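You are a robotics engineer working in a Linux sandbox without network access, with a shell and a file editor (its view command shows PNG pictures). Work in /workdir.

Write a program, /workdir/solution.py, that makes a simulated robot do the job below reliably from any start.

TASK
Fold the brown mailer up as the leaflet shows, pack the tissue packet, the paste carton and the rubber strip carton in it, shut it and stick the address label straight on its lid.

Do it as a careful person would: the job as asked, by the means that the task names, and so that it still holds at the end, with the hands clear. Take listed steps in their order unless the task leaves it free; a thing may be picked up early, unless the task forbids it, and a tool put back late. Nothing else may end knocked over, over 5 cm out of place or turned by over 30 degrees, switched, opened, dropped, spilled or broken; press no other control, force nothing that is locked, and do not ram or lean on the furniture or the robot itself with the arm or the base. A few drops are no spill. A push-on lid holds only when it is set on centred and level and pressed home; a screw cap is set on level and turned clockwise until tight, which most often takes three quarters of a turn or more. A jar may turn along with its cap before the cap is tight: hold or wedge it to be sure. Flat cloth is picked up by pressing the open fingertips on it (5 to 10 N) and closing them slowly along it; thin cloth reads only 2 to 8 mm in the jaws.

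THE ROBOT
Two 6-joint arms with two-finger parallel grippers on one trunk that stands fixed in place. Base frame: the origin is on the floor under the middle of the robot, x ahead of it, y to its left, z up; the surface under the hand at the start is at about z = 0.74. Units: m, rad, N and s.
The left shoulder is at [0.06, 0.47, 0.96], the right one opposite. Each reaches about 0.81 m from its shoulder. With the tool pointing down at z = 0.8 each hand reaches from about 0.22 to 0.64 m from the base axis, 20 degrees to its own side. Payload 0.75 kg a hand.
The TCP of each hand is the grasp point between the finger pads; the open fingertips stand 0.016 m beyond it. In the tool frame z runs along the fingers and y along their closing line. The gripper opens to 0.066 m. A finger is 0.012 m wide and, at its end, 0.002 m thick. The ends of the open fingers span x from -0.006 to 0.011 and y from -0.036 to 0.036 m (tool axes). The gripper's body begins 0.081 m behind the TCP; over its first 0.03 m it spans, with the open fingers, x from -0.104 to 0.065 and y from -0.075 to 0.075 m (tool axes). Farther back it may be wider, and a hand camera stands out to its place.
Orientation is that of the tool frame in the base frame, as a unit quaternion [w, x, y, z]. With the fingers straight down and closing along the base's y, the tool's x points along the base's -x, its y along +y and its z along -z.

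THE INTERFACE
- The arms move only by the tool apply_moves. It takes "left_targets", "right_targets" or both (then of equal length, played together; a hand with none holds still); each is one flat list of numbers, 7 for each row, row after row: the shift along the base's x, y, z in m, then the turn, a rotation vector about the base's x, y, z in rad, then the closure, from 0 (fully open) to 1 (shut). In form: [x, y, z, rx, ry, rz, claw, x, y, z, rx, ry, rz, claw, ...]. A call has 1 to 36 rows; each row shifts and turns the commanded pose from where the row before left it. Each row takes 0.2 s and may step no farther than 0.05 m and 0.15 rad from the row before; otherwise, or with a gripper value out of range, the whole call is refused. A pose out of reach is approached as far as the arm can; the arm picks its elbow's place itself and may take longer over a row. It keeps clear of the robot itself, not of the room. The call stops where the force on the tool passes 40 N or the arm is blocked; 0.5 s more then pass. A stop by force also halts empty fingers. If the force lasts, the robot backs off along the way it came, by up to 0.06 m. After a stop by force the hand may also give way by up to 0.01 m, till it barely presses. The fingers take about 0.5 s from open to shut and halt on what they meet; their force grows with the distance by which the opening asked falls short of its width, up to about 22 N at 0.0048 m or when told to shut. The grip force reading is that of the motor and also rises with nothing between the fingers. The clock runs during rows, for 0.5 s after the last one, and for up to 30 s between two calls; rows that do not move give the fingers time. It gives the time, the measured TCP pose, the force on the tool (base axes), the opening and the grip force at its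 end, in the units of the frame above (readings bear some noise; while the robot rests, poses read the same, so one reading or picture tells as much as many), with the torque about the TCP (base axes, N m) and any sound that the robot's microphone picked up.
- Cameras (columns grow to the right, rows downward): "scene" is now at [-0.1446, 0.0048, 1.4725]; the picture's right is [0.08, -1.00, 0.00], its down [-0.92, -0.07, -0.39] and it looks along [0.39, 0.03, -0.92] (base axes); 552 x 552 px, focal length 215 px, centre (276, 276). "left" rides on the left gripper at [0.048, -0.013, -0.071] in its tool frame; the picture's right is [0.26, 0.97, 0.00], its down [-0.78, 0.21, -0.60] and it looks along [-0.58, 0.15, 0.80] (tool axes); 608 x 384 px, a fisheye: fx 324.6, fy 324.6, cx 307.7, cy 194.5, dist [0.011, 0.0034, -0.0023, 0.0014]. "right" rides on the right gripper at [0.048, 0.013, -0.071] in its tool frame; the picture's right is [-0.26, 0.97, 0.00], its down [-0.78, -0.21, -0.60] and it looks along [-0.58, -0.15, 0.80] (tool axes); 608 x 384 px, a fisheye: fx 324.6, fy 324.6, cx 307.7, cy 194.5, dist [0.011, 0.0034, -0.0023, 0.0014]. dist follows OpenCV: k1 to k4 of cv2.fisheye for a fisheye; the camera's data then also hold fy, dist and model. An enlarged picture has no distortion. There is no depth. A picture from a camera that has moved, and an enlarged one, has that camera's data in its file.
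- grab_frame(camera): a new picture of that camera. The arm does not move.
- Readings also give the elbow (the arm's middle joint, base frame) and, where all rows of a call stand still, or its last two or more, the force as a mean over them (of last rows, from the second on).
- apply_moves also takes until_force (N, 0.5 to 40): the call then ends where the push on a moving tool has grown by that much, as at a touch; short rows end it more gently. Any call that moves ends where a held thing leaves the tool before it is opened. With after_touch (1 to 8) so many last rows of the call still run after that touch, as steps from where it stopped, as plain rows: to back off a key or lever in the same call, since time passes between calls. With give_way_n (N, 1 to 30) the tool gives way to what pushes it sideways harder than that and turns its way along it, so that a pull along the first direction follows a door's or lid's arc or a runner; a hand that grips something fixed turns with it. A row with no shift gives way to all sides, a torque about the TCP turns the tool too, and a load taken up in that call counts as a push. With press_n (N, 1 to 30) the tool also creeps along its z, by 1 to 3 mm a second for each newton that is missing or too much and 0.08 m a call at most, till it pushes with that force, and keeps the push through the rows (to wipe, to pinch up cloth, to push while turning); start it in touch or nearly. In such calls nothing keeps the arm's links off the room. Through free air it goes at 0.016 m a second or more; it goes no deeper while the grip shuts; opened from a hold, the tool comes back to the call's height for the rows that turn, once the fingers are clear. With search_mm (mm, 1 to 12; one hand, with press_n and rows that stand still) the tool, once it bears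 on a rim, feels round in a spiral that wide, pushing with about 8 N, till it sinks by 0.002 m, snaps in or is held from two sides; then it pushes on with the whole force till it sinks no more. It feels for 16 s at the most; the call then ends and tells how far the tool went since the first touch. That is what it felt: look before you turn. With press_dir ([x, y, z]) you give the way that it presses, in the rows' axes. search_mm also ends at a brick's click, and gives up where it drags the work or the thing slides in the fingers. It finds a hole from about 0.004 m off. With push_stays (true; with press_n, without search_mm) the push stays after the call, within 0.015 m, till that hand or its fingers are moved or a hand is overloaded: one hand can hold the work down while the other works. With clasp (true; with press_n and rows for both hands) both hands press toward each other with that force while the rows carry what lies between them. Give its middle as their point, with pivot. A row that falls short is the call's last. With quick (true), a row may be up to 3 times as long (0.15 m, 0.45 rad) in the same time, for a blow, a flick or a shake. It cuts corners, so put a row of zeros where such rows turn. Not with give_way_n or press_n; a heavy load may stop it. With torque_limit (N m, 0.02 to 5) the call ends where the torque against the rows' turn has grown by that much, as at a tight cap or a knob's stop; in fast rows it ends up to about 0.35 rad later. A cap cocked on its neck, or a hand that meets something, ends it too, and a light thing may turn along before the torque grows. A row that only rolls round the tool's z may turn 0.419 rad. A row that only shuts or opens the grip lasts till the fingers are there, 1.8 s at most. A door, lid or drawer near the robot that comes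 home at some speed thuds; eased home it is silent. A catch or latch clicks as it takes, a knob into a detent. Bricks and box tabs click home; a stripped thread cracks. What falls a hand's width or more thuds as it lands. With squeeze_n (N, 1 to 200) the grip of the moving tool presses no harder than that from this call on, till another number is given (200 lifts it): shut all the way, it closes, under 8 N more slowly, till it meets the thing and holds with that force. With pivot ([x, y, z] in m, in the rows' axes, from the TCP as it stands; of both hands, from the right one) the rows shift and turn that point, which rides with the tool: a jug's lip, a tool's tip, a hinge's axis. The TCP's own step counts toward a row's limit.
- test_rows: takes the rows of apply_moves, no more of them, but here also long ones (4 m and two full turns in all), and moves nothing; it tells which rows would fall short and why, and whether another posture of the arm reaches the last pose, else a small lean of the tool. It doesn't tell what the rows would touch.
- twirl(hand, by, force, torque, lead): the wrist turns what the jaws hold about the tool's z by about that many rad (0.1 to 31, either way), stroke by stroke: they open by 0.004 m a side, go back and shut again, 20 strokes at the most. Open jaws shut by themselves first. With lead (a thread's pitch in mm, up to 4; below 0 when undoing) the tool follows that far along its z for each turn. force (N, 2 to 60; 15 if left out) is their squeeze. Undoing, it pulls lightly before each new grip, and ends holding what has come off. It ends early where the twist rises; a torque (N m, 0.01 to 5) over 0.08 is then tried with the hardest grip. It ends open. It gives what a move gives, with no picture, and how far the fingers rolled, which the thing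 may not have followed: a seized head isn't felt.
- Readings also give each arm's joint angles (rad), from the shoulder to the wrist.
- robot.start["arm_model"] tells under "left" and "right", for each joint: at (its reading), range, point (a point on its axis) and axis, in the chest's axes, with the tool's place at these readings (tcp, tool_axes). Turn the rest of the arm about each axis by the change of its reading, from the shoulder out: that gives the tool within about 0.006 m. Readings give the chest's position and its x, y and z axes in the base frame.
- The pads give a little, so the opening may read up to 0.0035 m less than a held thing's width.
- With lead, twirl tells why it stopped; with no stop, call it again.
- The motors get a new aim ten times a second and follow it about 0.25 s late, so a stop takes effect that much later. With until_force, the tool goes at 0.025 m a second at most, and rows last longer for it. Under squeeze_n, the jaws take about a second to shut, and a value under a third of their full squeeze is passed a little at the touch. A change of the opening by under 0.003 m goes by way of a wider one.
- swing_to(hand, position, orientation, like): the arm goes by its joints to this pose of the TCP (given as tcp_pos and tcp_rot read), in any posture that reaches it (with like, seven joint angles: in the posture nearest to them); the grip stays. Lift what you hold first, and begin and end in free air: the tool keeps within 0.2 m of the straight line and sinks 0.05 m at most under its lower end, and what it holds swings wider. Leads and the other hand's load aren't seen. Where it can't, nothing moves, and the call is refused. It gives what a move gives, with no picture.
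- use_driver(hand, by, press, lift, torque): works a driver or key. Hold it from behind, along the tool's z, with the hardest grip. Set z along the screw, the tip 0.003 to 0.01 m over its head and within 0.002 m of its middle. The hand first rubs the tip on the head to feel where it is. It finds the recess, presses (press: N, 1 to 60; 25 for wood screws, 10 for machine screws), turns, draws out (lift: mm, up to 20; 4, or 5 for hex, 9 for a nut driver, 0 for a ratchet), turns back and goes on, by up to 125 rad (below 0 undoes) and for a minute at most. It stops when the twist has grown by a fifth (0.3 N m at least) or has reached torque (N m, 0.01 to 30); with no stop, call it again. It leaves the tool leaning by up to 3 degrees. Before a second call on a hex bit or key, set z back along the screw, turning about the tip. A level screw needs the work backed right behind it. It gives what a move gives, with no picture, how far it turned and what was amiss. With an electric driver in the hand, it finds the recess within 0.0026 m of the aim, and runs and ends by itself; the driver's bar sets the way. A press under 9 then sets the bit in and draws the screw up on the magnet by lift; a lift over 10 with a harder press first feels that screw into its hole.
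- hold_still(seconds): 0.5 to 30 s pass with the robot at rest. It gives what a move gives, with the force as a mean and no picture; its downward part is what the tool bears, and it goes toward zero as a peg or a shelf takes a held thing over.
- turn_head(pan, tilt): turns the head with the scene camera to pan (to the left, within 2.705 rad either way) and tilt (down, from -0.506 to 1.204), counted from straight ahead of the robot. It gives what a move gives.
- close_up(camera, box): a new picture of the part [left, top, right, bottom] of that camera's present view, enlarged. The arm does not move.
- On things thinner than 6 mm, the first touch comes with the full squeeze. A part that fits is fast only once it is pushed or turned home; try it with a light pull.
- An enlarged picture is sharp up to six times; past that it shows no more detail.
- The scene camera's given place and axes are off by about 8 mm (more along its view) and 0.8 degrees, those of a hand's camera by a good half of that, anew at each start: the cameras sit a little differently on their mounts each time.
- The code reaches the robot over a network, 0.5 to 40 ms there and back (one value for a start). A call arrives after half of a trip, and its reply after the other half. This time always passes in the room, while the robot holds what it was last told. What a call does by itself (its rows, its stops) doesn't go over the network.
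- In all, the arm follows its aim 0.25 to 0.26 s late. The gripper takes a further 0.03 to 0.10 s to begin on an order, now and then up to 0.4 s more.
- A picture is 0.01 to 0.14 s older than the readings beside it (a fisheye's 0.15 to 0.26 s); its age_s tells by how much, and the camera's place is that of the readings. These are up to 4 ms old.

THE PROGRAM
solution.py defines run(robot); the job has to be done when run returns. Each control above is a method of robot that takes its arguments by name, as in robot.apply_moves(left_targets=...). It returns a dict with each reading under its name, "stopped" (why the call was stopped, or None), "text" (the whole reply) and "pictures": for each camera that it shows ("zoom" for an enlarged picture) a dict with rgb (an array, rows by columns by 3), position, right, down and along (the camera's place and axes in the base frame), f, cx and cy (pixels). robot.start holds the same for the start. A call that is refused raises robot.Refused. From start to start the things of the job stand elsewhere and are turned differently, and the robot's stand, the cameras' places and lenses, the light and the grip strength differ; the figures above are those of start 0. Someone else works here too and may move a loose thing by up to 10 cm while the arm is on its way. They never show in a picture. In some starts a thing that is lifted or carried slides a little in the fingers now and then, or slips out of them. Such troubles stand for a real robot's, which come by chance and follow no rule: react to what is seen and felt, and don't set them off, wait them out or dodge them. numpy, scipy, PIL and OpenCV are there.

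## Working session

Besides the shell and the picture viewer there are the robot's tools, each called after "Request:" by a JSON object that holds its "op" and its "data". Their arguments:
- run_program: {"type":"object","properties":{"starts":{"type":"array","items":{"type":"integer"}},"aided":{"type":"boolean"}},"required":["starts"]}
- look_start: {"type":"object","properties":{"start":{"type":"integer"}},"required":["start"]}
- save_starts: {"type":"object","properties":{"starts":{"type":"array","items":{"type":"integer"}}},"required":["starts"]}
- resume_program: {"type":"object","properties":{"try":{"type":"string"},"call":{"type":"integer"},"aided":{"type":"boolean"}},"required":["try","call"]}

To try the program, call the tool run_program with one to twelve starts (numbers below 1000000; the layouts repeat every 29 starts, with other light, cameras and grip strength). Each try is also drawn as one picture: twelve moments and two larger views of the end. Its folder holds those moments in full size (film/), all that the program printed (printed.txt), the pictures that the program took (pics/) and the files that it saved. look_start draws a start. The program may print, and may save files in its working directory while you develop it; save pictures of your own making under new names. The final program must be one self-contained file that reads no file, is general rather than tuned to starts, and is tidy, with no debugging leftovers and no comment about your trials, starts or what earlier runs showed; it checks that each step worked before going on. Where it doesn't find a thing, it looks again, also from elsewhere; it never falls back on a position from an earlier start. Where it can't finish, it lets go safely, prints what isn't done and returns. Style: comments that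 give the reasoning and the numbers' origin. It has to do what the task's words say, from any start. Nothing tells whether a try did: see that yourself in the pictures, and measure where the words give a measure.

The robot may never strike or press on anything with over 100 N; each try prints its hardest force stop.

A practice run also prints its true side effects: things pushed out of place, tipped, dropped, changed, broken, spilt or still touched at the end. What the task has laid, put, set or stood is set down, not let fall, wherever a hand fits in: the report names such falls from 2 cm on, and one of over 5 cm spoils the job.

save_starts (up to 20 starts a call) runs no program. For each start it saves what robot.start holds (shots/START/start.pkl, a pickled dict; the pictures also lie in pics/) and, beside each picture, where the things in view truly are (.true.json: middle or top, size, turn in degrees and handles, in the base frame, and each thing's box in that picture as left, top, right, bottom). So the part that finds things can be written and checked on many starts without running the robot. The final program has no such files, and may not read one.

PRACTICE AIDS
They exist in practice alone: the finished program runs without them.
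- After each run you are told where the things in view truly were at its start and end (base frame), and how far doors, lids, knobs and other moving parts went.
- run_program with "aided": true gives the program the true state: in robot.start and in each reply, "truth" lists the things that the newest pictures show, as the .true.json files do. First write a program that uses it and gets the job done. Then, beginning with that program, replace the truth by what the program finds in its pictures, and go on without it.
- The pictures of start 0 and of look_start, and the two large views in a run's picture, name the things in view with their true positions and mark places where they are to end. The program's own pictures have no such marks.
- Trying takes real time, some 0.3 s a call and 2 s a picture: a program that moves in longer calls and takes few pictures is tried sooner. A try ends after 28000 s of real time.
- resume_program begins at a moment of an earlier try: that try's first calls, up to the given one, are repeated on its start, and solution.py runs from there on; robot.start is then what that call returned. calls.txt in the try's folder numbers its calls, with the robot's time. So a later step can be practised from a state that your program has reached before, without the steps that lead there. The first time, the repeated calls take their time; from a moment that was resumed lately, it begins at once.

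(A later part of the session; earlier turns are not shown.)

```bash
cd /workdir; ls; wc -l src/*.py dev/*.py
```

```text
__pycache__
build.sh
dev
last.sh
mont.py
my
pics
runs
shots
solution.py
src
start0
  374 src/a_motion.py
  183 src/b_vision.py
   42 src/c_mailer.py
  153 src/d_space.py
  162 src/e_calib.py
  191 src/f_fold.py
  118 src/g_sides.py
   15 dev/chk.py
   48 dev/dry.py
    4 dev/e1.py
   18 dev/e2.py
   16 dev/e3.py
   26 dev/e4.py
   20 dev/e5.py
    9 dev/e6.py
   88 dev/e7.py
   67 dev/geo.py
  114 dev/harness.py
   33 dev/kin0.py
    5 dev/off.py
   61 dev/vis0.py
 1747 total
```

```bash
cd /workdir; cat src/a_motion.py src/c_mailer.py
```

```text
import numpy as np
import cv2
from scipy.ndimage import map_coordinates
from scipy.optimize import least_squares
from scipy.spatial.transform import Rotation

MM = 1e-3
rad = np.radians
EX, EY, EZ = np.eye(3)


class Failed(Exception):
    """A step that could not be done; the text says which."""


class Blocked(Failed):
    """A hand met something; the step may be tried again after a new look."""


def Rx(a):
    c, s = np.cos(a), np.sin(a)
    return np.array([[1, 0, 0], [0, c, -s], [0, s, c]])


def Ry(a):
    c, s = np.cos(a), np.sin(a)
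    return np.array([[c, 0, s], [0, 1, 0], [-s, 0, c]])


def Rz(a):
    c, s = np.cos(a), np.sin(a)
    return np.array([[c, -s, 0], [s, c, 0], [0, 0, 1]])


def rotvec(R):
    return Rotation.from_matrix(R).as_rotvec()


def turn(v):
    return cv2.Rodrigues(np.asarray(v, float))[0]


def unit(v):
    v = np.asarray(v, float)
    return v / np.linalg.norm(v)


def wrap(a):
    return (a + np.pi) % (2 * np.pi) - np.pi


def aim(z, y):
    """Tool axes with the fingers along z, closing along y as nearly as can be."""
    z = unit(z)
    y = unit(np.asarray(y, float) - z * np.dot(y, z))
    return np.column_stack([np.cross(y, z), y, z])


def point(z, top):
    """Tool axes with the fingers along z and the bulky camera bracket (-x) toward `top`."""
    return aim(z, np.cross(top, z))


# ---------------------------------------------------------------- the arms

DOWN = np.diag([-1.0, 1.0, -1.0])
# Link lengths, from robot.start["arm_model"].
UPPER, UPPER_LEAN, FORE, HAND = np.hypot(0.06, 0.3), np.arctan2(0.06, 0.3), 0.2997, 0.1997
WRIST_TO_TOOL = np.array([[0, 0, 1.0], [0, 1, 0], [-1, 0, 0]])
JOINT_LOW = np.array([-3.0, -1.75, 0.30, -2.9, -1.76, -2.9])
JOINT_HIGH = np.array([3.0, 1.16, 3.0, 2.9, 2.12, 2.9])
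OPENING = 0.066
# Middle of the shut fingers' end, in tool axes. All hand paths are paths of this point.
TIP = np.array([3.5, 0, 16]) * MM
# From slow sweeps: how far each joint's aim leads it per N m of torque read, the middle of the
# torque readings between which it sticks, and the lead that its friction takes (rad). At the
# shoulder that is 20 mm of dead way in height each time it reverses.
GIVE = np.array([7.5, 8.0, 3.9, 20, 12, 20]) * 1e-3
MID_TORQUE = np.array([0, 0.75, 0.15, 0, 0, 0])
WIND_UP = np.array([3.0, 20, 6.5, 2, 4.2, 1.5]) * 1e-3
ROW_TIME = 0.2
# Corners of the gripper's rail, camera bracket and wrist (tool axes). By test_rows they must stay
# ahead of x = 0.177 wherever they are lower than the top of the robot's own platform.
BULK = np.array([[x, y * s, z] for s in (1, -1) for x, y, z in (
    (-20, 75, -74), (17, 75, -74), (-20, 75, -97), (17, 75, -97), (-36, 60, -96), (29, 60, -96), (-105, 21, -96),
    (-115, 21, -118), (-73, 21, -137), (-22, 33, -135), (22, 33, -135), (-22, 33, -180), (22, 33, -180))]) * MM
PLATFORM_X, PLATFORM_Z = 0.177, 0.9


def leaning(side, out, toward=0, roll=0):
    """Tool axes with the hand leaning `out` to that side and `toward` the robot, rolled first (degrees)."""
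    return Rx(rad(-out * side)) @ Ry(rad(-toward)) @ Rz(rad(roll * side)) @ DOWN


def side_on(side, ahead, pitch):
    """Tool axes from that side, bracket up: pointing inward, `ahead` of that and `pitch` down (degrees)."""
    a, p = rad(ahead), rad(pitch)
    return point([np.cos(p) * np.sin(a), -side * np.cos(p) * np.cos(a), -np.sin(p)], EZ)


def corner_drop(axes):
    """How far (mm) the lowest corner of a 10 by 2 mm fingertip lies under its middle."""
    return abs(axes[2, 0]) * 5 + abs(axes[2, 1]) * 2


def finger(axes, gap, toward):
    """From the point between the fingertips to the inner edge of the one that lies more `toward`."""
    return axes[:, 1] * gap / 2 * np.sign(axes[:, 1] @ toward)


def shoulder(side):
    return np.array([0.06, 0.47 * side, 0.96])


def forward(side, q):
    """TCP, tool axes, and the axis and a point of each joint."""
    S = shoulder(side)
    R1 = Rz(q[0])
    E = S + R1 @ Ry(q[1]) @ [0.06, 0, 0.3]
    R3 = R1 @ Ry(q[1] + q[2] - np.pi / 2)
    W = E + R3[:, 0] * FORE
    R4 = R3 @ Rx(q[3])
    R5 = R4 @ Ry(q[4])
    R6 = R5 @ Rx(q[5])
    axes = np.array([EZ, R1[:, 1], R1[:, 1], R3[:, 0], R4[:, 1], R5[:, 0]])
    return W + R6[:, 0] * HAND, R6 @ WRIST_TO_TOOL, axes, np.array([S, S, E, W, W, W])


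def inverse(side, tcp, R, near=None):
    """Joint angles for a TCP pose, on the wrist's branch nearest to `near`; None out of reach."""
    w = tcp - R[:, 2] * HAND - shoulder(side)
    d = np.linalg.norm(w)
    if not 0.05 < d < UPPER + FORE:
        return None
    q1 = np.arctan2(w[1], w[0])
    q2 = (np.arctan2(np.hypot(w[0], w[1]), w[2]) - UPPER_LEAN
          - np.arccos((UPPER**2 + d * d - FORE**2) / (2 * UPPER * d)))
    q3 = np.pi + UPPER_LEAN - np.arccos((UPPER**2 + FORE**2 - d * d) / (2 * UPPER * FORE))
    M = (Rz(q1) @ Ry(q2 + q3 - np.pi / 2)).T @ R @ WRIST_TO_TOOL.T
    q4, q5, q6 = np.arctan2(M[1, 0], -M[2, 0]), np.arccos(np.clip(M[0, 0], -1, 1)), np.arctan2(M[0, 1], M[0, 2])
    q = np.array([q1, q2, q3, q4, q5, q6])
    if near is None:
        return q
    flipped = np.array([q1, q2, q3, q4 + np.pi, -q5, q6 + np.pi])
    return min((near + wrap(q - near), near + wrap(flipped - near)), key=lambda v: abs(v - near).sum())


def sag(side, q):
    """Lead that the arm's own weight takes at each joint (masses and rates fitted to readings)."""
    _, R, axes, at = forward(side, q)
    masses = ((0.8, 0.3 * at[1] + 0.7 * at[2], 2), (0.73, 0.45 * at[2] + 0.55 * at[3], 4),
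              (0.75, at[3] + R @ [-0.019, 0, 0.095], 6))
    load = sum(m * 9.81 * np.cross(axes, p - at)[:, 2] * (np.arange(6) < n) for m, p, n in masses)
    return load * np.array([0, 3.6, 2.5, 10, 5, 0]) * 1e-3


class Arm:
    """One arm: its readings, their calibration, and the pose it was last sent to."""

    def __init__(self, name, reply):
        self.name, self.side = name, 1 if name == "left" else -1
        self.offset = np.zeros(6)      # true joint angles less the read ones
        self.sense = np.zeros(6)       # way each joint last turned, -1 to 1
        self.mount = None              # the camera's true place and axes in the tool frame
        self.read(reply)
        self.gap = min(self.width, OPENING)
        # Per joint: a constant part of its aim's lead and its wind-up, learnt from each free move.
        self.lead = np.column_stack([np.zeros(6), WIND_UP])
        self.doubt = np.array([np.diag([0.003, 0.2 * w]) ** 2 for w in WIND_UP])
        self.learnt_at = self.q.copy()
        self.find_aim()
        self.let_be()

    def read(self, reply):
        get = lambda key: np.array(reply[f"{self.name}_{key}"], float)
        q = get("joint angles")[[0, 1, 3, 4, 5, 6]] * ([-1, 1, 1, -1, 1, -1] if self.side > 0 else 1)
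        # The TCP is read finer than the joints, so it refines the three large joints.
        tcp, _, axes, points = forward(self.side, q)
        q[:3] += np.linalg.lstsq(np.cross(axes[:3], tcp - points[:3]).T, get("tcp_pos") - tcp, rcond=0.1)[0]
        self.q, self.width = q, float(get("width"))
        force = get("mean force" if f"{self.name}_mean force" in reply else "wrist_force")
        # The force reading stands for the large joints' torques, the moment for the wrist's.
        self.torque = np.r_[np.cross(axes[:3], points[3] - points[:3]) @ force, axes[3:] @ get("moment")]
        self.force = force

    def pose(self):
        """Where the fingertip truly is, and the tool's axes."""
        tcp, R = forward(self.side, self.q + self.offset)[:2]
        return tcp + R @ TIP, R

    def let_be(self):
        """Take the present pose as the goal, which ends any push."""
        self.goal, self.goal_axes = self.pose()
        self.goal_q, self.loaded_q, self.push = self.q.copy(), self.q.copy(), np.zeros(3)

    def joints(self, tip, R, near=None):
        """Readings that put the fingertip at this pose; None if the arm can't take them."""
        q = inverse(self.side, tip - R @ TIP, R, None if near is None else near + self.offset)
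        if q is None:
            return None
        q = q - self.offset
        return q if np.all(q > JOINT_LOW) and np.all(q < JOINT_HIGH) else None

    def ease(self, tip, R):
        """How well the arm takes this pose (rad to spare): under 0 it can't, from 0.35 on it works well.

        A straight wrist is to be shunned like a joint's limit: there the rolls swing wildly. So is
        a straight elbow, with which the joints' friction reads as a force large enough to stop the robot.
        """
        q = self.joints(tip, R)
        bulk = tip + (BULK - TIP) @ R.T
        room = np.maximum(bulk[:, 0] - PLATFORM_X, bulk[:, 2] - PLATFORM_Z).min()
        return -1 if q is None else min(q[4], q[2] - 0.3, (q - JOINT_LOW).min() + 0.25, (JOINT_HIGH - q).min() + 0.25, room * 60)

    def choose(self, choices, poses):
        """The first of the choices whose poses(choice) the arm takes well, or else the best."""
        rated = [(min(0.35, *(self.ease(*pose) for pose in poses(choice))), -k) for k, choice in enumerate(choices)]
        return choices[-max(rated)[1]]

    def error(self):
        """From the fingertip to its goal; against a thing this is the push, about 1 N a mm."""
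        return self.goal - self.pose()[0]

    def yields(self, q):
        """How far each joint gives way for each newton at the fingertip."""
        tcp, R, axes, points = forward(self.side, q)
        return GIVE[:, None] * np.cross(axes, tcp + R @ TIP - points)

    def felt(self):
        """The fingertip's push, from how far the joints trail their goals; good to about 2 N."""
        trust = np.array([1, 0.5, 1, 1, 1, 0.3])
        return np.linalg.lstsq(self.yields(self.q) * trust[:, None], (self.loaded_q - self.q) * trust, rcond=None)[0]

    def find_aim(self):
        """The pose that the motors aim at, from the torques: at the start, and after a stop."""
        self.aim = forward(self.side, self.q + sag(self.side, self.q) + self.lead[:, 0]
                           - (self.torque - MID_TORQUE) * GIVE)[:2]
        self.doubt[:, 0, 0] += 0.002**2

    def learn(self):
        """Kalman step on the leads, from how far a free move ended off its goal."""
        travel = abs(self.q - self.learnt_at).sum()
        self.learnt_at = self.q.copy()
        for j in range(6):
            P = self.doubt[j] + np.diag([0.001 + 0.003 * min(travel, 1), 0.02 * WIND_UP[j]]) ** 2
            h = np.array([1, self.sense[j]])
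            gain = P @ h / (h @ P @ h + 0.0007**2)
            self.lead[j] += gain * np.clip(self.goal_q[j] - self.q[j], -0.02, 0.02)
            self.lead[j, 1] = np.clip(self.lead[j, 1], 0.3 * WIND_UP[j], 2 * WIND_UP[j])
            self.doubt[j] = P - np.outer(gain, h @ P)

    def rows(self, path):
        """Rows for apply_moves that take the true fingertip along (tip, axes, gap, push) steps.

        Each joint is aimed past its goal by the lead that weight, friction and the push take.
        """
        tcp, R = self.aim
        rows = []
        for tip, axes, gap, push in path:
            q = self.joints(tip, axes, self.goal_q)
            if q is None:
                raise Failed(f"the {self.name} hand can't reach {np.round(tip, 3)}")
            loaded = q + self.yields(q) @ push
            self.sense = np.clip(self.sense + (loaded - self.loaded_q) / 0.001, -1, 1)
            tcp2, R2 = forward(self.side, loaded + sag(self.side, q) + self.lead[:, 0] + self.sense * self.lead[:, 1])[:2]
            # A row's limits are 0.05 m and 0.15 rad; what is over goes into the next row.
            shift, spin = tcp2 - tcp, rotvec(R2 @ R.T)
            shift = np.round(shift * min(1, 0.049 / max(np.linalg.norm(shift), 1e-9)), 4)
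            spin = np.round(spin * min(1, 0.148 / max(np.linalg.norm(spin), 1e-9)), 3)
            tcp, R = tcp + shift, turn(spin) @ R
            rows += [*shift, *spin, float(np.clip(1 - gap / OPENING, 0, 1))]
            self.goal, self.goal_axes, self.goal_q, self.gap = np.array(tip), axes, q, gap
            self.loaded_q, self.push = loaded, push
        self.aim = tcp, R
        return [float(v) for v in rows]


class Path(list):
    """Steps of one row each, built on from an arm's goal."""

    def __init__(self, arm):
        super().__init__()
        self.arm, self.end = arm, (arm.goal, arm.goal_axes, arm.gap, arm.push)

    def to(self, tip=None, axes=None, gap=None, push=None, speed=0.12, steps=None):
        p0, R0, g0, f0 = self.end
        f1 = f0 if push is None else np.zeros(3) + push
        p1 = p0 if tip is None else np.asarray(tip, float)
        spin = np.zeros(3) if axes is None else rotvec(axes @ R0.T)
        g1 = g0 if gap is None else gap
        n = steps or int(max(1, np.ceil(np.linalg.norm(p1 - p0) / (speed * ROW_TIME)),
                             np.ceil(np.linalg.norm(spin) / min(0.11, speed)), np.ceil(abs(g1 - g0) / 0.02),
                             np.ceil(np.linalg.norm(f1 - f0) / 3)))
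        for k in np.arange(1, n + 1) / n:
            self.append((p0 + (p1 - p0) * k, turn(spin * k) @ R0, g0 + (g1 - g0) * k, f0 + (f1 - f0) * k))
        self.end = self[-1]
        return self

    def by(self, shift, **how):
        return self.to(self.end[0] + shift, **how)

    def wait(self, steps):
        self.extend([self.end] * steps)
        return self


class Rig:
    """The robot's calls, with both arms kept up to date."""

    def __init__(self, robot):
        self.robot = robot
        self.left, self.right = Arm("left", robot.start), Arm("right", robot.start)
        self.arms = (self.left, self.right)
        self.stopped = None

    def take(self, reply):
        for arm in self.arms:
            arm.read(reply)
        self.stopped, self.text = reply["stopped"], reply["text"]

    def play(self, *paths, free=False, **options):
        """Run paths side by side; `free` if they end in free air. False if the robot stopped."""
        n = max(len(p) for p in paths)
        for path in paths:
            path.wait(n - len(path))
        # 33 rows and three still ones, which let the arm come to rest and give a mean force.
        for k in range(0, n, 33):
            targets = {}
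            for path in paths:
                rows = path.arm.rows(path[k:k + 33])
                targets[path.arm.name + "_targets"] = rows + [0, 0, 0, 0, 0, 0, rows[-1]] * 3
            self.take(self.robot.apply_moves(**targets, **options))
            if self.stopped:
                for path in paths:
                    path.arm.find_aim()
                    path.arm.let_be()
                return False
            for path in paths:
                if f"{path.arm.name} hand out of reach" in self.text:
                    path.arm.find_aim()
        for path in paths if free else ():
            path.arm.learn()
        return True

    def settle(self, *arms, within=1.0 * MM):
        """In free air, take out what is left between the fingertips and their goals.

        False if a hand stays well off: then it has met something, and what it learnt is void.
        """
        learnt = [arm.lead.copy() for arm in arms]
        for _ in range(3):
            off = [arm for arm in arms if np.linalg.norm(arm.error()) > within]
            if not off:
                break
            for arm in off:
                # A joint within an encoder's step (1.5 mrad) of its goal is left as it is.
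                miss = arm.goal_q - arm.q
                arm.sense = np.where(abs(miss) > 0.0008, np.sign(miss), 0.7 * arm.sense)
            self.play(*[Path(arm).wait(1) for arm in off], free=True)
        if all(np.linalg.norm(arm.error()) < within + 4 * MM for arm in arms):
            return True
        for arm, lead in zip(arms, learnt):
            arm.lead = lead
        return False

    def go(self, *paths, **how):
        """Run paths that end in free air, and settle there."""
        if not (self.play(*paths, free=True) and self.settle(*[p.arm for p in paths], **how)):
            raise Blocked("a hand met something on its way")

    def picture(self, camera, box=None):
        if box is None:
            return View(self.robot.grab_frame(camera=camera)["pictures"][camera])
        return View(self.robot.close_up(camera=camera, box=[int(v) for v in box])["pictures"]["zoom"])


# ---------------------------------------------------------------- the mailer's panels

def mailer_panels():
    """name: (parent, a point on its crease, the crease's axis, outline), all on the flat blank in mm."""
    across = lambda x0, x1, y: [(x0, -y), (x1, -y), (x1, y), (x0, y)]
    panels = {
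        "floor": (None, None, None, across(-47.5, 47.5, 93)),
        "front": ("floor", (-47.5, 0), (0, 1), across(-104.6, -47.5, 90)),
        "back": ("floor", (47.5, 0), (0, -1), across(47.5, 105.6, 90)),
        "lid": ("back", (105.6, 0), (0, -1), across(105.6, 197, 82)),
        "tuck": ("lid", (197, 0), (0, -1), [(197, -77.4), (228, -77.4), (243, -70), (250, -55), (250, 55), (243, 70),
                                            (228, 77.4), (197, 77.4)])}
    ear = [(50.5, 90), (102.9, 90), (102, 108), (87.3, 133.1), (54.2, 133.1)]
    wing = [(108, 82), (190.3, 82), (173.2, 130.7), (147.2, 130.7), (131, 119.3), (122, 110.9), (115.5, 103), (110, 92)]
    for name, s in (("left", 1), ("right", -1)):
        for part, parent, y, outline in (
                ("front ear", "front", 90, [(-x, y) for x, y in ear]), ("back ear", "back", 90, ear), ("wing", "lid", 82, wing),
                ("outer", "floor", 93, [(-48.8, 93), (48.8, 93), (48.8, 151), (-48.8, 151)]),
                ("top", name + " outer", 151, [(-47, 151), (47, 151), (47, 158), (-47, 158)]),
                ("inner", name + " top", 158, [(-44.8, 158), (44.8, 158), (41.8, 213.7), (-41.8, 213.7)])):
            panels[f"{name} {part}"] = parent, (0, y * s), (s, 0), [(x, y * s) for x, y in outline]
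    return panels


PANELS = mailer_panels()


def folded(panel, angles):
    """Rotation and shift (mm) that carry a panel from the flat blank to where these angles (degrees) put it."""
    parent, on_crease, axis, _ = PANELS[panel]
    if parent is None:
        return np.eye(3), np.zeros(3)
    R, t = folded(parent, angles)
    p, bend = np.r_[on_crease, CARD / 2], turn(np.r_[axis, 0] * rad(angles.get(panel, 0)))
    return R @ bend, t + R @ (p - bend @ p)


def on_panel(panel, angles, points):
    R, t = folded(panel, angles)
    return np.asarray(points, float) @ R.T + t
```

```bash
cd /workdir; cat src/d_space.py src/f_fold.py
```

```text
# ---------------------------------------------------------------- free moves

def hand_balls(side, gap):
    """Balls (x, y, z, radius in tool axes) that cover fingers, rail, wrist and both cameras."""
    balls = [(x, s * (gap / MM / 2 + y), z, r) for s in (1, -1) for x, y, z, r in (
        (3.5, 1, 12, 5), (2.5, 4, 2, 8), (1, 8, -14, 13), (0, 13, -34, 19), (0, 16, -58, 23))]
    balls += [(-2, y, -86, 20) for y in range(-60, 61, 20)] + [(0, 0, z, 34) for z in (-145, -175, -205)]
    balls += [(-14, 0, -112, 32), (-52, 0, -122, 22), (-88, 0, -117, 33), (52, -13 * side, -82, 14), (32, -13 * side, -86, 10)]
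    return np.array(balls) * MM


def arm_balls(side, q, balls):
    tcp, R, _, at = forward(side, q)
    forearm = np.linspace(at[3], at[2], 7)[1:]
    return np.r_[tcp + balls[:, :3] @ R.T, forearm], np.r_[balls[:, 3], [0.036] * 6]


class Room:
    """What a hand must keep clear of, as convex slabs: axes, origin, outline and half thickness."""

    def __init__(self, slabs, balls):
        self.balls = balls
        self.axes, self.origin, self.half = (np.array([s[k] for s in slabs]) for k in (0, 1, 3))
        sides = []
        for _, _, outline, _ in slabs:
            a = np.array(outline, float)
            edge = np.roll(a, -1, 0) - a
            normal = edge[:, ::-1] * [1, -1] / np.linalg.norm(edge, axis=1)[:, None]
            normal *= np.sign(np.sum((a - a.mean(0)) * normal, axis=1))[:, None]
            sides.append(np.resize(np.c_[normal, -np.sum(a * normal, axis=1)], (8, 3)))
        self.sides = np.array(sides)

    def clearance(self, centres, radii):
        local = (centres - self.origin[:, None]) @ self.axes / MM
        beside = (local[..., :2] @ self.sides[..., :2].transpose(0, 2, 1) + self.sides[:, None, :, 2]).max(-1)
        apart = np.hypot(np.maximum(beside, 0), np.maximum(abs(local[..., 2]) - self.half[:, None], 0)) * MM
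        other = np.linalg.norm(centres - self.balls[0][:, None], axis=-1) - self.balls[1][:, None]
        return (np.minimum(apart.min(0), other.min(0)) - radii).min()


class Mover(Rig):
    """Moves through free air that go round the mailer, the feeder, the leaflet and the other arm."""

    def __init__(self, robot):
        super().__init__(robot)
        self.blank = None      # where the blank lay at first
        self.box = None        # where the mailer's floor is now
        self.leaflet = None    # frame at the leaflet's foot
        self.angles = {}       # how far each crease is folded, in degrees

    def other(self, arm):
        return self.left if arm is self.right else self.right

    def room(self, arm):
        B, slabs = self.box, []
        for name, (_, _, _, outline) in PANELS.items():
            R, t = folded(name, self.angles)
            slabs.append((B.axes @ R, B(R @ [0, 0, CARD / 2] + t), outline, CARD / 2))
        # Blocks (x, y, top) on the bench: itself, the goods' corner, the feeder with its label.
        for (x0, x1), (y0, y1), top in (((-900, 900), (-900, 900), 0), ((-110, 255), (225, 450), 20),
                                        ((48, 181), (-370, -270), 80)):
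            slabs.append((self.blank.axes, self.blank(0, 0, top - 200), [(x0, y0), (x1, y0), (x1, y1), (x0, y1)], 200))
        # The leaflet leans back from its foot by a quarter of its height.
        foot = self.leaflet or Frame(*self.blank(275, 0, 0)[:2])
        slabs.append((foot.axes @ Ry(rad(-76)), foot(50, 0, 0), [(-20, -330), (300, -330), (300, 330), (-20, 330)], 48))
        slabs.append((np.eye(3), np.array([0, 0, PLATFORM_Z - 0.11]), [(-300, -900), (172, -900), (172, 900), (-300, 900)], 100))
        other = self.other(arm)
        return Room(slabs, arm_balls(other.side, other.q + other.offset, hand_balls(other.side, other.gap)))

    def leeway(self, arm, tip, axes, gap):
        """How far the arm stays from everything in this pose."""
        q = arm.joints(tip, axes)
        return -1 if q is None else self.room(arm).clearance(*arm_balls(arm.side, q + arm.offset, hand_balls(arm.side, gap)))

    def pick(self, arm, choices, poses):
        """The first of the choices whose poses(choice) suit the arm and leave the hand's body clear, or else the best."""
        room, body, best = self.room(arm), hand_balls(arm.side, 0)[10:], (-np.inf, None)
        for choice in choices:
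            rating = 0.35
            for tip, axes, *_ in poses(choice):
                rating = min(rating, arm.ease(tip, axes))
                if rating > 0:
                    # The balls stand some 4 mm proud of the hand.
                    rating = min(rating, 0.3 + 25 * room.clearance(*arm_balls(arm.side, arm.joints(tip, axes) + arm.offset, body)))
            if rating >= 0.35:
                return choice
            if rating > best[0]:
                best = rating, choice
        return best[1]

    def route(self, arm, start, end, balls):
        """Corners (joint angles) of a clear way: straight if it can be, else by one or two places drawn at random."""
        room = self.room(arm)
        clearance = lambda q: room.clearance(*arm_balls(arm.side, q + arm.offset, balls))
        length = lambda a, b: np.linalg.norm((a - b) * [0.55, 0.5, 0.4, 0.15, 0.22, 0.12])
        ends = [(q, clearance(q) - 0.002) for q in (start, end)]

        def clear(a, b):
            n = int(length(a, b) / 0.008) + 2
            for k in np.argsort(np.arange(n) * 0.618 % 1)[::-1]:
                q = a + (b - a) * k / (n - 1)
                # 15 mm covers the corners that the arm cuts; less will do close to a tight start or end.
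                if clearance(q) < min(0.015, *(c + 0.2 * length(q, e) for e, c in ends)):
                    return False
            return True

        if clear(start, end):
            return [start, end]
        random, trees = np.random.default_rng(0), ([[start]], [[end]])
        for k in range(600):
            near, far = trees[k % 2], trees[1 - k % 2]
            branch = near[random.integers(len(near)) if k > 60 else 0]
            tcp, R = forward(arm.side, branch[-1])[:2]
            step = random.normal(size=3) * 0.05 + (EZ * random.random() - R[:, 2] * random.random()) * 0.1
            q = inverse(arm.side, tcp + step, R, branch[-1])
            if q is None:
                continue
            q[3:] += (far[0][0] - q)[3:] * random.random() ** 3
            if np.any(q < JOINT_LOW) or np.any(q > JOINT_HIGH) or q[4] < 0.35 or not clear(branch[-1], q):
                continue
            near.append(branch + [q])
            for other in sorted(far, key=lambda b: length(b[-1], q) + 0.05 * len(b))[:3]:
                if clear(q, other[-1]):
                    way = near[-1] + other[::-1]
                    return way[::-1] if k % 2 else way
        raise Failed(f"no clear way for the {arm.name} hand")

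    def travel(self, arm, tip, axes, gap=None, carries=()):
        """A path to this pose that touches nothing on the way; `carries` are more balls in tool axes."""
        gap = arm.gap if gap is None else gap
        end = arm.joints(tip, axes)
        if end is None:
            raise Failed(f"the {arm.name} hand can't reach {np.round(tip, 3)}")
        way = self.route(arm, arm.goal_q, end, np.array([*hand_balls(arm.side, max(gap, arm.gap)), *carries]))
        path = Path(arm)
        for a, b in zip(way, way[1:]):
            poses = [forward(arm.side, q + arm.offset)[:2] for q in np.linspace(a, b, 41)]
            cost = np.cumsum([0] + [max(np.linalg.norm(p[0] - o[0]) / 0.032, np.linalg.norm(rotvec(p[1] @ o[1].T)) / 0.125,
                                        abs(b - a).max() / 40 / 0.2) for o, p in zip(poses, poses[1:])])
            for k in np.interp(np.linspace(0, cost[-1], int(cost[-1]) + 2)[1:], cost, np.linspace(0, 1, 41)):
                tcp, R = forward(arm.side, a + (b - a) * k + arm.offset)[:2]
                path.to(tcp + R @ TIP, R, gap, push=0, steps=1)
            path.wait(1)
        return path

    def park(self, *arms):
        """Hands up and out to their own sides, where they hide nothing from the head."""
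        for arm in arms or self.arms:
            tip = np.array([0.27, 0.43 * arm.side, 0.97])
            if np.linalg.norm(arm.goal - tip) > 0.01:
                self.play(self.travel(arm, tip, Rx(rad(-15 * arm.side)) @ DOWN), free=True)


# ---------------------------------------------------------------- folding

WORK_X = 0.39  # nearer than this, the robot's own platform leaves no room for the hands before the mailer
HOLD = 11      # N on the card; with the joints' friction, 18 N would read as 40 N and stop the robot


class Folder(Cell):

    def hold(self, arm, *choices, gap=0):
        """Press the fingertips on the card, at the first (x, y, axes) that suits the arm."""
        B = self.box
        x, y, axes = self.pick(arm, choices, lambda c: [(B(c[0], c[1], 5), B.axes @ c[2])])
        axes, low = B.axes @ axes, CARD + corner_drop(axes)
        self.go(self.travel(arm, B(x, y, low + 10) - axes[:, 2] * 0.035, axes, gap).to(B(x, y, low + 5)))
        self.play(Path(arm).to(B(x, y, low - 0.5), speed=0.02).to(push=-EZ * HOLD))

    def let_go(self, arm, back=0.04):
        self.play(Path(arm).to(push=0).by(-arm.goal_axes[:, 2] * back, speed=0.06), free=True)

    def catch_edge(self, arm, edge, out, axes, gap, force):
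        """Set one fingertip on the mat beyond a flat panel's edge and press its pad against that edge.

        It must meet the edge while it still bears on the mat, or it rides over the thin card.
        """
        B = self.box
        inward, outer = -B.axes @ out, finger(axes, gap, B.axes @ out)
        start = B(edge + out * 6 + EZ * corner_drop(axes)) - outer
        self.go(self.travel(arm, start + EZ * 0.03, axes, gap).to(start + EZ * 0.006))
        self.play(Path(arm).to(start - EZ * MM, speed=0.015).to(push=-EZ * 3))
        start[2] = arm.pose()[0][2]
        self.play(Path(arm).to(start + inward * 0.008, push=inward * 3 - EZ * 3.5, speed=0.012))
        for _ in range(4):
            was = (arm.pose()[0] - start) @ inward
            self.play(Path(arm).to(start + inward * was, push=inward * force - EZ * 3.5, steps=3))
            if (arm.pose()[0] - start) @ inward < was + 0.7 * MM:
                break
        return arm.pose()[0] + outer, outer

    def crease_flat_panel(self, arm, panel, edge, out, axes, top, follow, force=5.5, gap=0.034):
        """Bend a flat panel up by its edge to `top` degrees, so that a finger fits under it afterward.

        Only friction (0.65) lifts the edge, and only while the pad is within 30 degrees of square
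        to it, so the hand turns by `follow` of the panel's angle. False if the edge slipped off.
        """
        B, edge, out = self.box, np.r_[edge, 0], unit([*out, 0])
        met, outer = self.catch_edge(arm, edge, out, B.axes @ axes, gap, force)
        self.play(Path(arm).to(met - outer, push=B.axes @ out * -force - EZ * 0.5, steps=4))
        given, held = 0, True
        for angles in np.array_split(np.linspace(0, top, int(top / 2.5) + 1), [1, 4, 8, 13]):
            path = Path(arm)
            for angle in angles:
                R, t = folded(panel, {panel: angle})
                spin, inward = B.axes @ turn(rotvec(R) * follow) @ B.axes.T, -B.axes @ R @ out
                path.to(met + B.axes @ (R @ edge + t - edge) * MM - spin @ outer + inward * given, spin @ B.axes @ axes,
                        push=B.axes @ R @ EZ * min(angle / 15, 1) * force * 0.3 + inward * force, steps=1)
            self.play(path)
            # What the card and the arms give is taken up, to keep the push; a jump means a slip.
            gave = -arm.error() @ inward
            given += gave
            held = gave < force * 0.6 * MM
            if not held:
                break
        self.angles[panel] = max(0, angle - 20)
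        self.play(Path(arm).wait(8 * held).by(-inward * 0.012, push=0, speed=0.04))
        return held

    def wedge_under(self, arm, start, end, axes, gap, force=2):
        """Slide the lower fingertip along the mat, under a raised flap and on under the panel that bears it."""
        B, axes = self.box, self.box.axes @ axes
        lower, way = finger(axes, gap, -EZ), unit(B(*end, 0) - B(*start, 0))
        self.go(self.travel(arm, B(*start, 35) - lower - way * 0.01, axes, gap).to(B(*start, 7) - lower))
        self.play(Path(arm).to(B(*start, 0) - lower, speed=0.015).to(push=-EZ * 3))
        z = B.local(arm.pose()[0] + lower)[2]
        self.play(Path(arm).to(B(*end, z) - lower, push=way * force * 2 - EZ * 2, speed=0.02))

    def roles(self):
        """Side, working hand and holding hand: the arm nearer to the mailer does the folding."""
        return (1, self.left, self.right) if self.blank.origin[1] > 0.01 else (-1, self.right, self.left)

    def sweep(self, arm, pose, start, end, step=2.5, loaded=True):
        """Move along pose(angle), which gives tip, axes, gap and push."""
        path = Path(arm)
        for angle in np.linspace(start, end, int(abs(end - start) / step) + 2):
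            tip, axes, gap, push = pose(angle)
            path.to(tip, axes, gap, push * loaded, steps=1)
        return self.play(path)

    def dwell(self, seconds):
        """A crease goes on setting for some seconds."""
        self.take(self.robot.hold_still(seconds=seconds))

    def crease_wing(self):
        s, hand, holder = self.roles()
        B = self.box
        self.hold(holder, *[(140, -s * y, side_on(-s, ahead, pitch)) for y, ahead, pitch in ((45, 58, 52), (55, 70, 60), (55, 20, 42))])
        out, toward = hand.choose([(10, 30), (12, 36), (10, 20), (15, 40)],
                                  lambda c: [(B(158, 106 * s, z), leaning(s, c[0] - turned, c[1])) for z, turned in ((4, 0), (25, 20))])
        self.crease_flat_panel(hand, hand.name + " wing", (158, 130.7 * s), (0, s), leaning(s, out, toward), 36, 0.55)
        self.let_go(holder, 0.02)

    def hold_floor(self):
        s, _, holder = self.roles()
        self.hold(holder, *[(x, -s * y, side_on(-s, ahead, pitch)) for pitch in (38, 46) for x, y, ahead in ((-10, 58, 0), (18, 68, -2))])

    def raise_back(self):
        """Get a finger under the lid by way of its wing, and turn lid and back wall over like a page."""
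        s, hand, holder = self.roles()
        self.hold_floor()
        slant = lambda ahead, out, roll: Rz(rad(ahead * s)) @ leaning(s, out) @ Rz(rad(180 + max(roll, 14) * s))
        ahead = hand.choose([0, 8, 16], lambda a: [(self.box(150, y * s, 20), slant(a, 47, 0)) for y in (48, 120)])

        def fork(angle, gap=0.06, y=68):
            # The hand rolls with the lid, which keeps the lower finger's pad flat on it.
            B, (R, t) = self.box, folded("back", {"back": angle})
            axes = B.axes @ slant(np.interp(angle, [40, 80], [ahead, 0]), np.interp(angle, [20, 80], [47, 68]), angle)
            x = np.interp(angle, [20, 80], [140, 170])
            return B(R @ [x, y * s, 0] + t) - finger(axes, gap, -R @ EZ), axes, gap, B.axes @ R @ EZ * min(2.5, angle / 8)

        def pinch(angle):
            # Past upright the hand also presses the crease on the mat, so that it needs no holding hand.
            B, (R, t) = self.box, folded("back", {"back": angle})
            axes = B.axes @ Ry(rad(90 - angle)) @ slant(0, 68, 90)
            return B(R @ [170, 68 * s, CARD / 2] + t), axes, 0, B.axes @ R @ [-np.interp(angle, [100, 135], [7, 3]), 0, 2]

        self.wedge_under(hand, (150, 137 * s), (140, 68 * s), slant(ahead, 47, 0), 0.06)
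        self.sweep(hand, fork, 5, 86)
        if self.box.origin[0] < WORK_X - 0.008:
            self.dwell(3)
            self.sweep(hand, fork, 86, 44, 6, loaded=False)
            self.angles["back"] = 44
            self.play(Path(hand).to(*fork(44, 0.003, 85)[:3], speed=0.06).to(gap=0).wait(2))
            self.let_go(holder)
            shift = EX * (WORK_X - self.box.origin[0])
            self.play(Path(hand).by(shift + EZ * 0.002, speed=0.05))
            self.box = Frame(*(self.box.origin + shift)[:2], self.box.yaw)
            self.play(Path(hand).to(*fork(42)[:3], speed=0.06))
            self.look(holder)
            self.hold_floor()
            self.sweep(hand, fork, 42, 86)
        self.play(Path(hand).to(*fork(86, 0.003), speed=0.06).to(*pinch(86)[:3]).wait(2).to(push=pinch(86)[3]))
        self.angles["back"] = 86
        self.let_go(holder, 0.03)
        self.park(holder)
        self.sweep(hand, pinch, 86, 146)
        self.dwell(10)
        self.sweep(hand, pinch, 146, 110, 4)
        self.sweep(hand, pinch, 110, 90, 4, loaded=False)
        self.angles["back"] = 90
        self.play(Path(hand).to(gap=0.05).wait(2).by([0, 0.055 * s, 0.06]), free=True)

    def under_front(self, angle, y, out):
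        """The working hand's pose and push with one finger under the front wall, leaning `out` degrees aside."""
        B, s, gap = self.box, self.roles()[0], np.interp(angle, [90, 140], [OPENING, 0.025])
        axes = B.axes @ Ry(rad(-np.interp(angle, [60, 146], [24, 33]))) @ leaning(s, out, 0, -90)
        R, t = folded("front", {"front": angle})
        # At first the pad bears the wall's edge 10 mm from its tip; later the tip bears on the wall.
        tip = B(R @ [-93.6, y * s, -2] + t) if angle > 60 else B(R @ [-104.6, y * s, 0] + t + [5, 0, -9])
        way = B.axes @ (R @ EZ + EX * np.interp(angle, [20, 70], [0.8, 0]))
        return tip - finger(axes, gap, -EX), axes, gap, way * np.clip((angle - self.angles["front"]) / 5, 0, 3.5 + angle / 100)

    def rock_back(self, arm):
        """Tip the mailer back with a finger on its lid: the crease gives 10 degrees, then the floor rises by as many."""
        B, s, back = self.box, arm.side, self.angles["back"]
        lid = lambda turned: B(on_panel("lid", {**self.angles, "back": back - turned}, [165, 60 * s, CARD + 3]))
        axes = arm.choose([B.axes @ side_on(s, a, p) for a, p in ((45, 35), (35, 35), (60, 45))], lambda R: [(lid(-12), R), (lid(20), R)])
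        self.go(self.travel(arm, lid(-12), axes, 0), within=0.002)
        self.play(Path(arm).to(lid(5), speed=0.04).to(lid(20), speed=0.03))
        self.angles["back"] = back - 10
        return Path(arm).to(lid(0), speed=0.03)

    def raise_front(self):
        """Rock the blank back, slip a fingertip under the front edge, and bend the wall well past upright."""
        B, (s, hand, holder) = self.box, self.roles()
        self.angles["front"] = 0
        y, out = hand.choose([(0, 3), (0, 14), (10, 20), (25, 20)], lambda c: [self.under_front(f, *c)[:2] for f in (0, 90, 151)])
        pose = lambda angle: self.under_front(angle, y, out)
        axes = pose(0)[1]
        outer, low = finger(axes, OPENING, -EX), corner_drop(axes)
        self.go(self.travel(hand, B(-110, y * s, low + 25) - outer, axes, OPENING).to(B(-110, y * s, low + 1.5) - outer))
        release = self.rock_back(holder)
        self.play(Path(hand).to(B(-97.5, y * s, low + 1.5) - outer, speed=0.03))
        self.play(release, free=True)
        self.hold(holder, *[(10, -s * 81, side_on(-s, -3, pitch)) for pitch in (35, 42)])
        self.sweep(hand, pose, 12, 151)
        self.dwell(10)
        self.sweep(hand, pose, 151, 80, 6, loaded=False)
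        self.angles["front"] = 90
        self.play(Path(hand).by(-axes[:, 2] * 0.04), free=True)
        self.let_go(holder)
```

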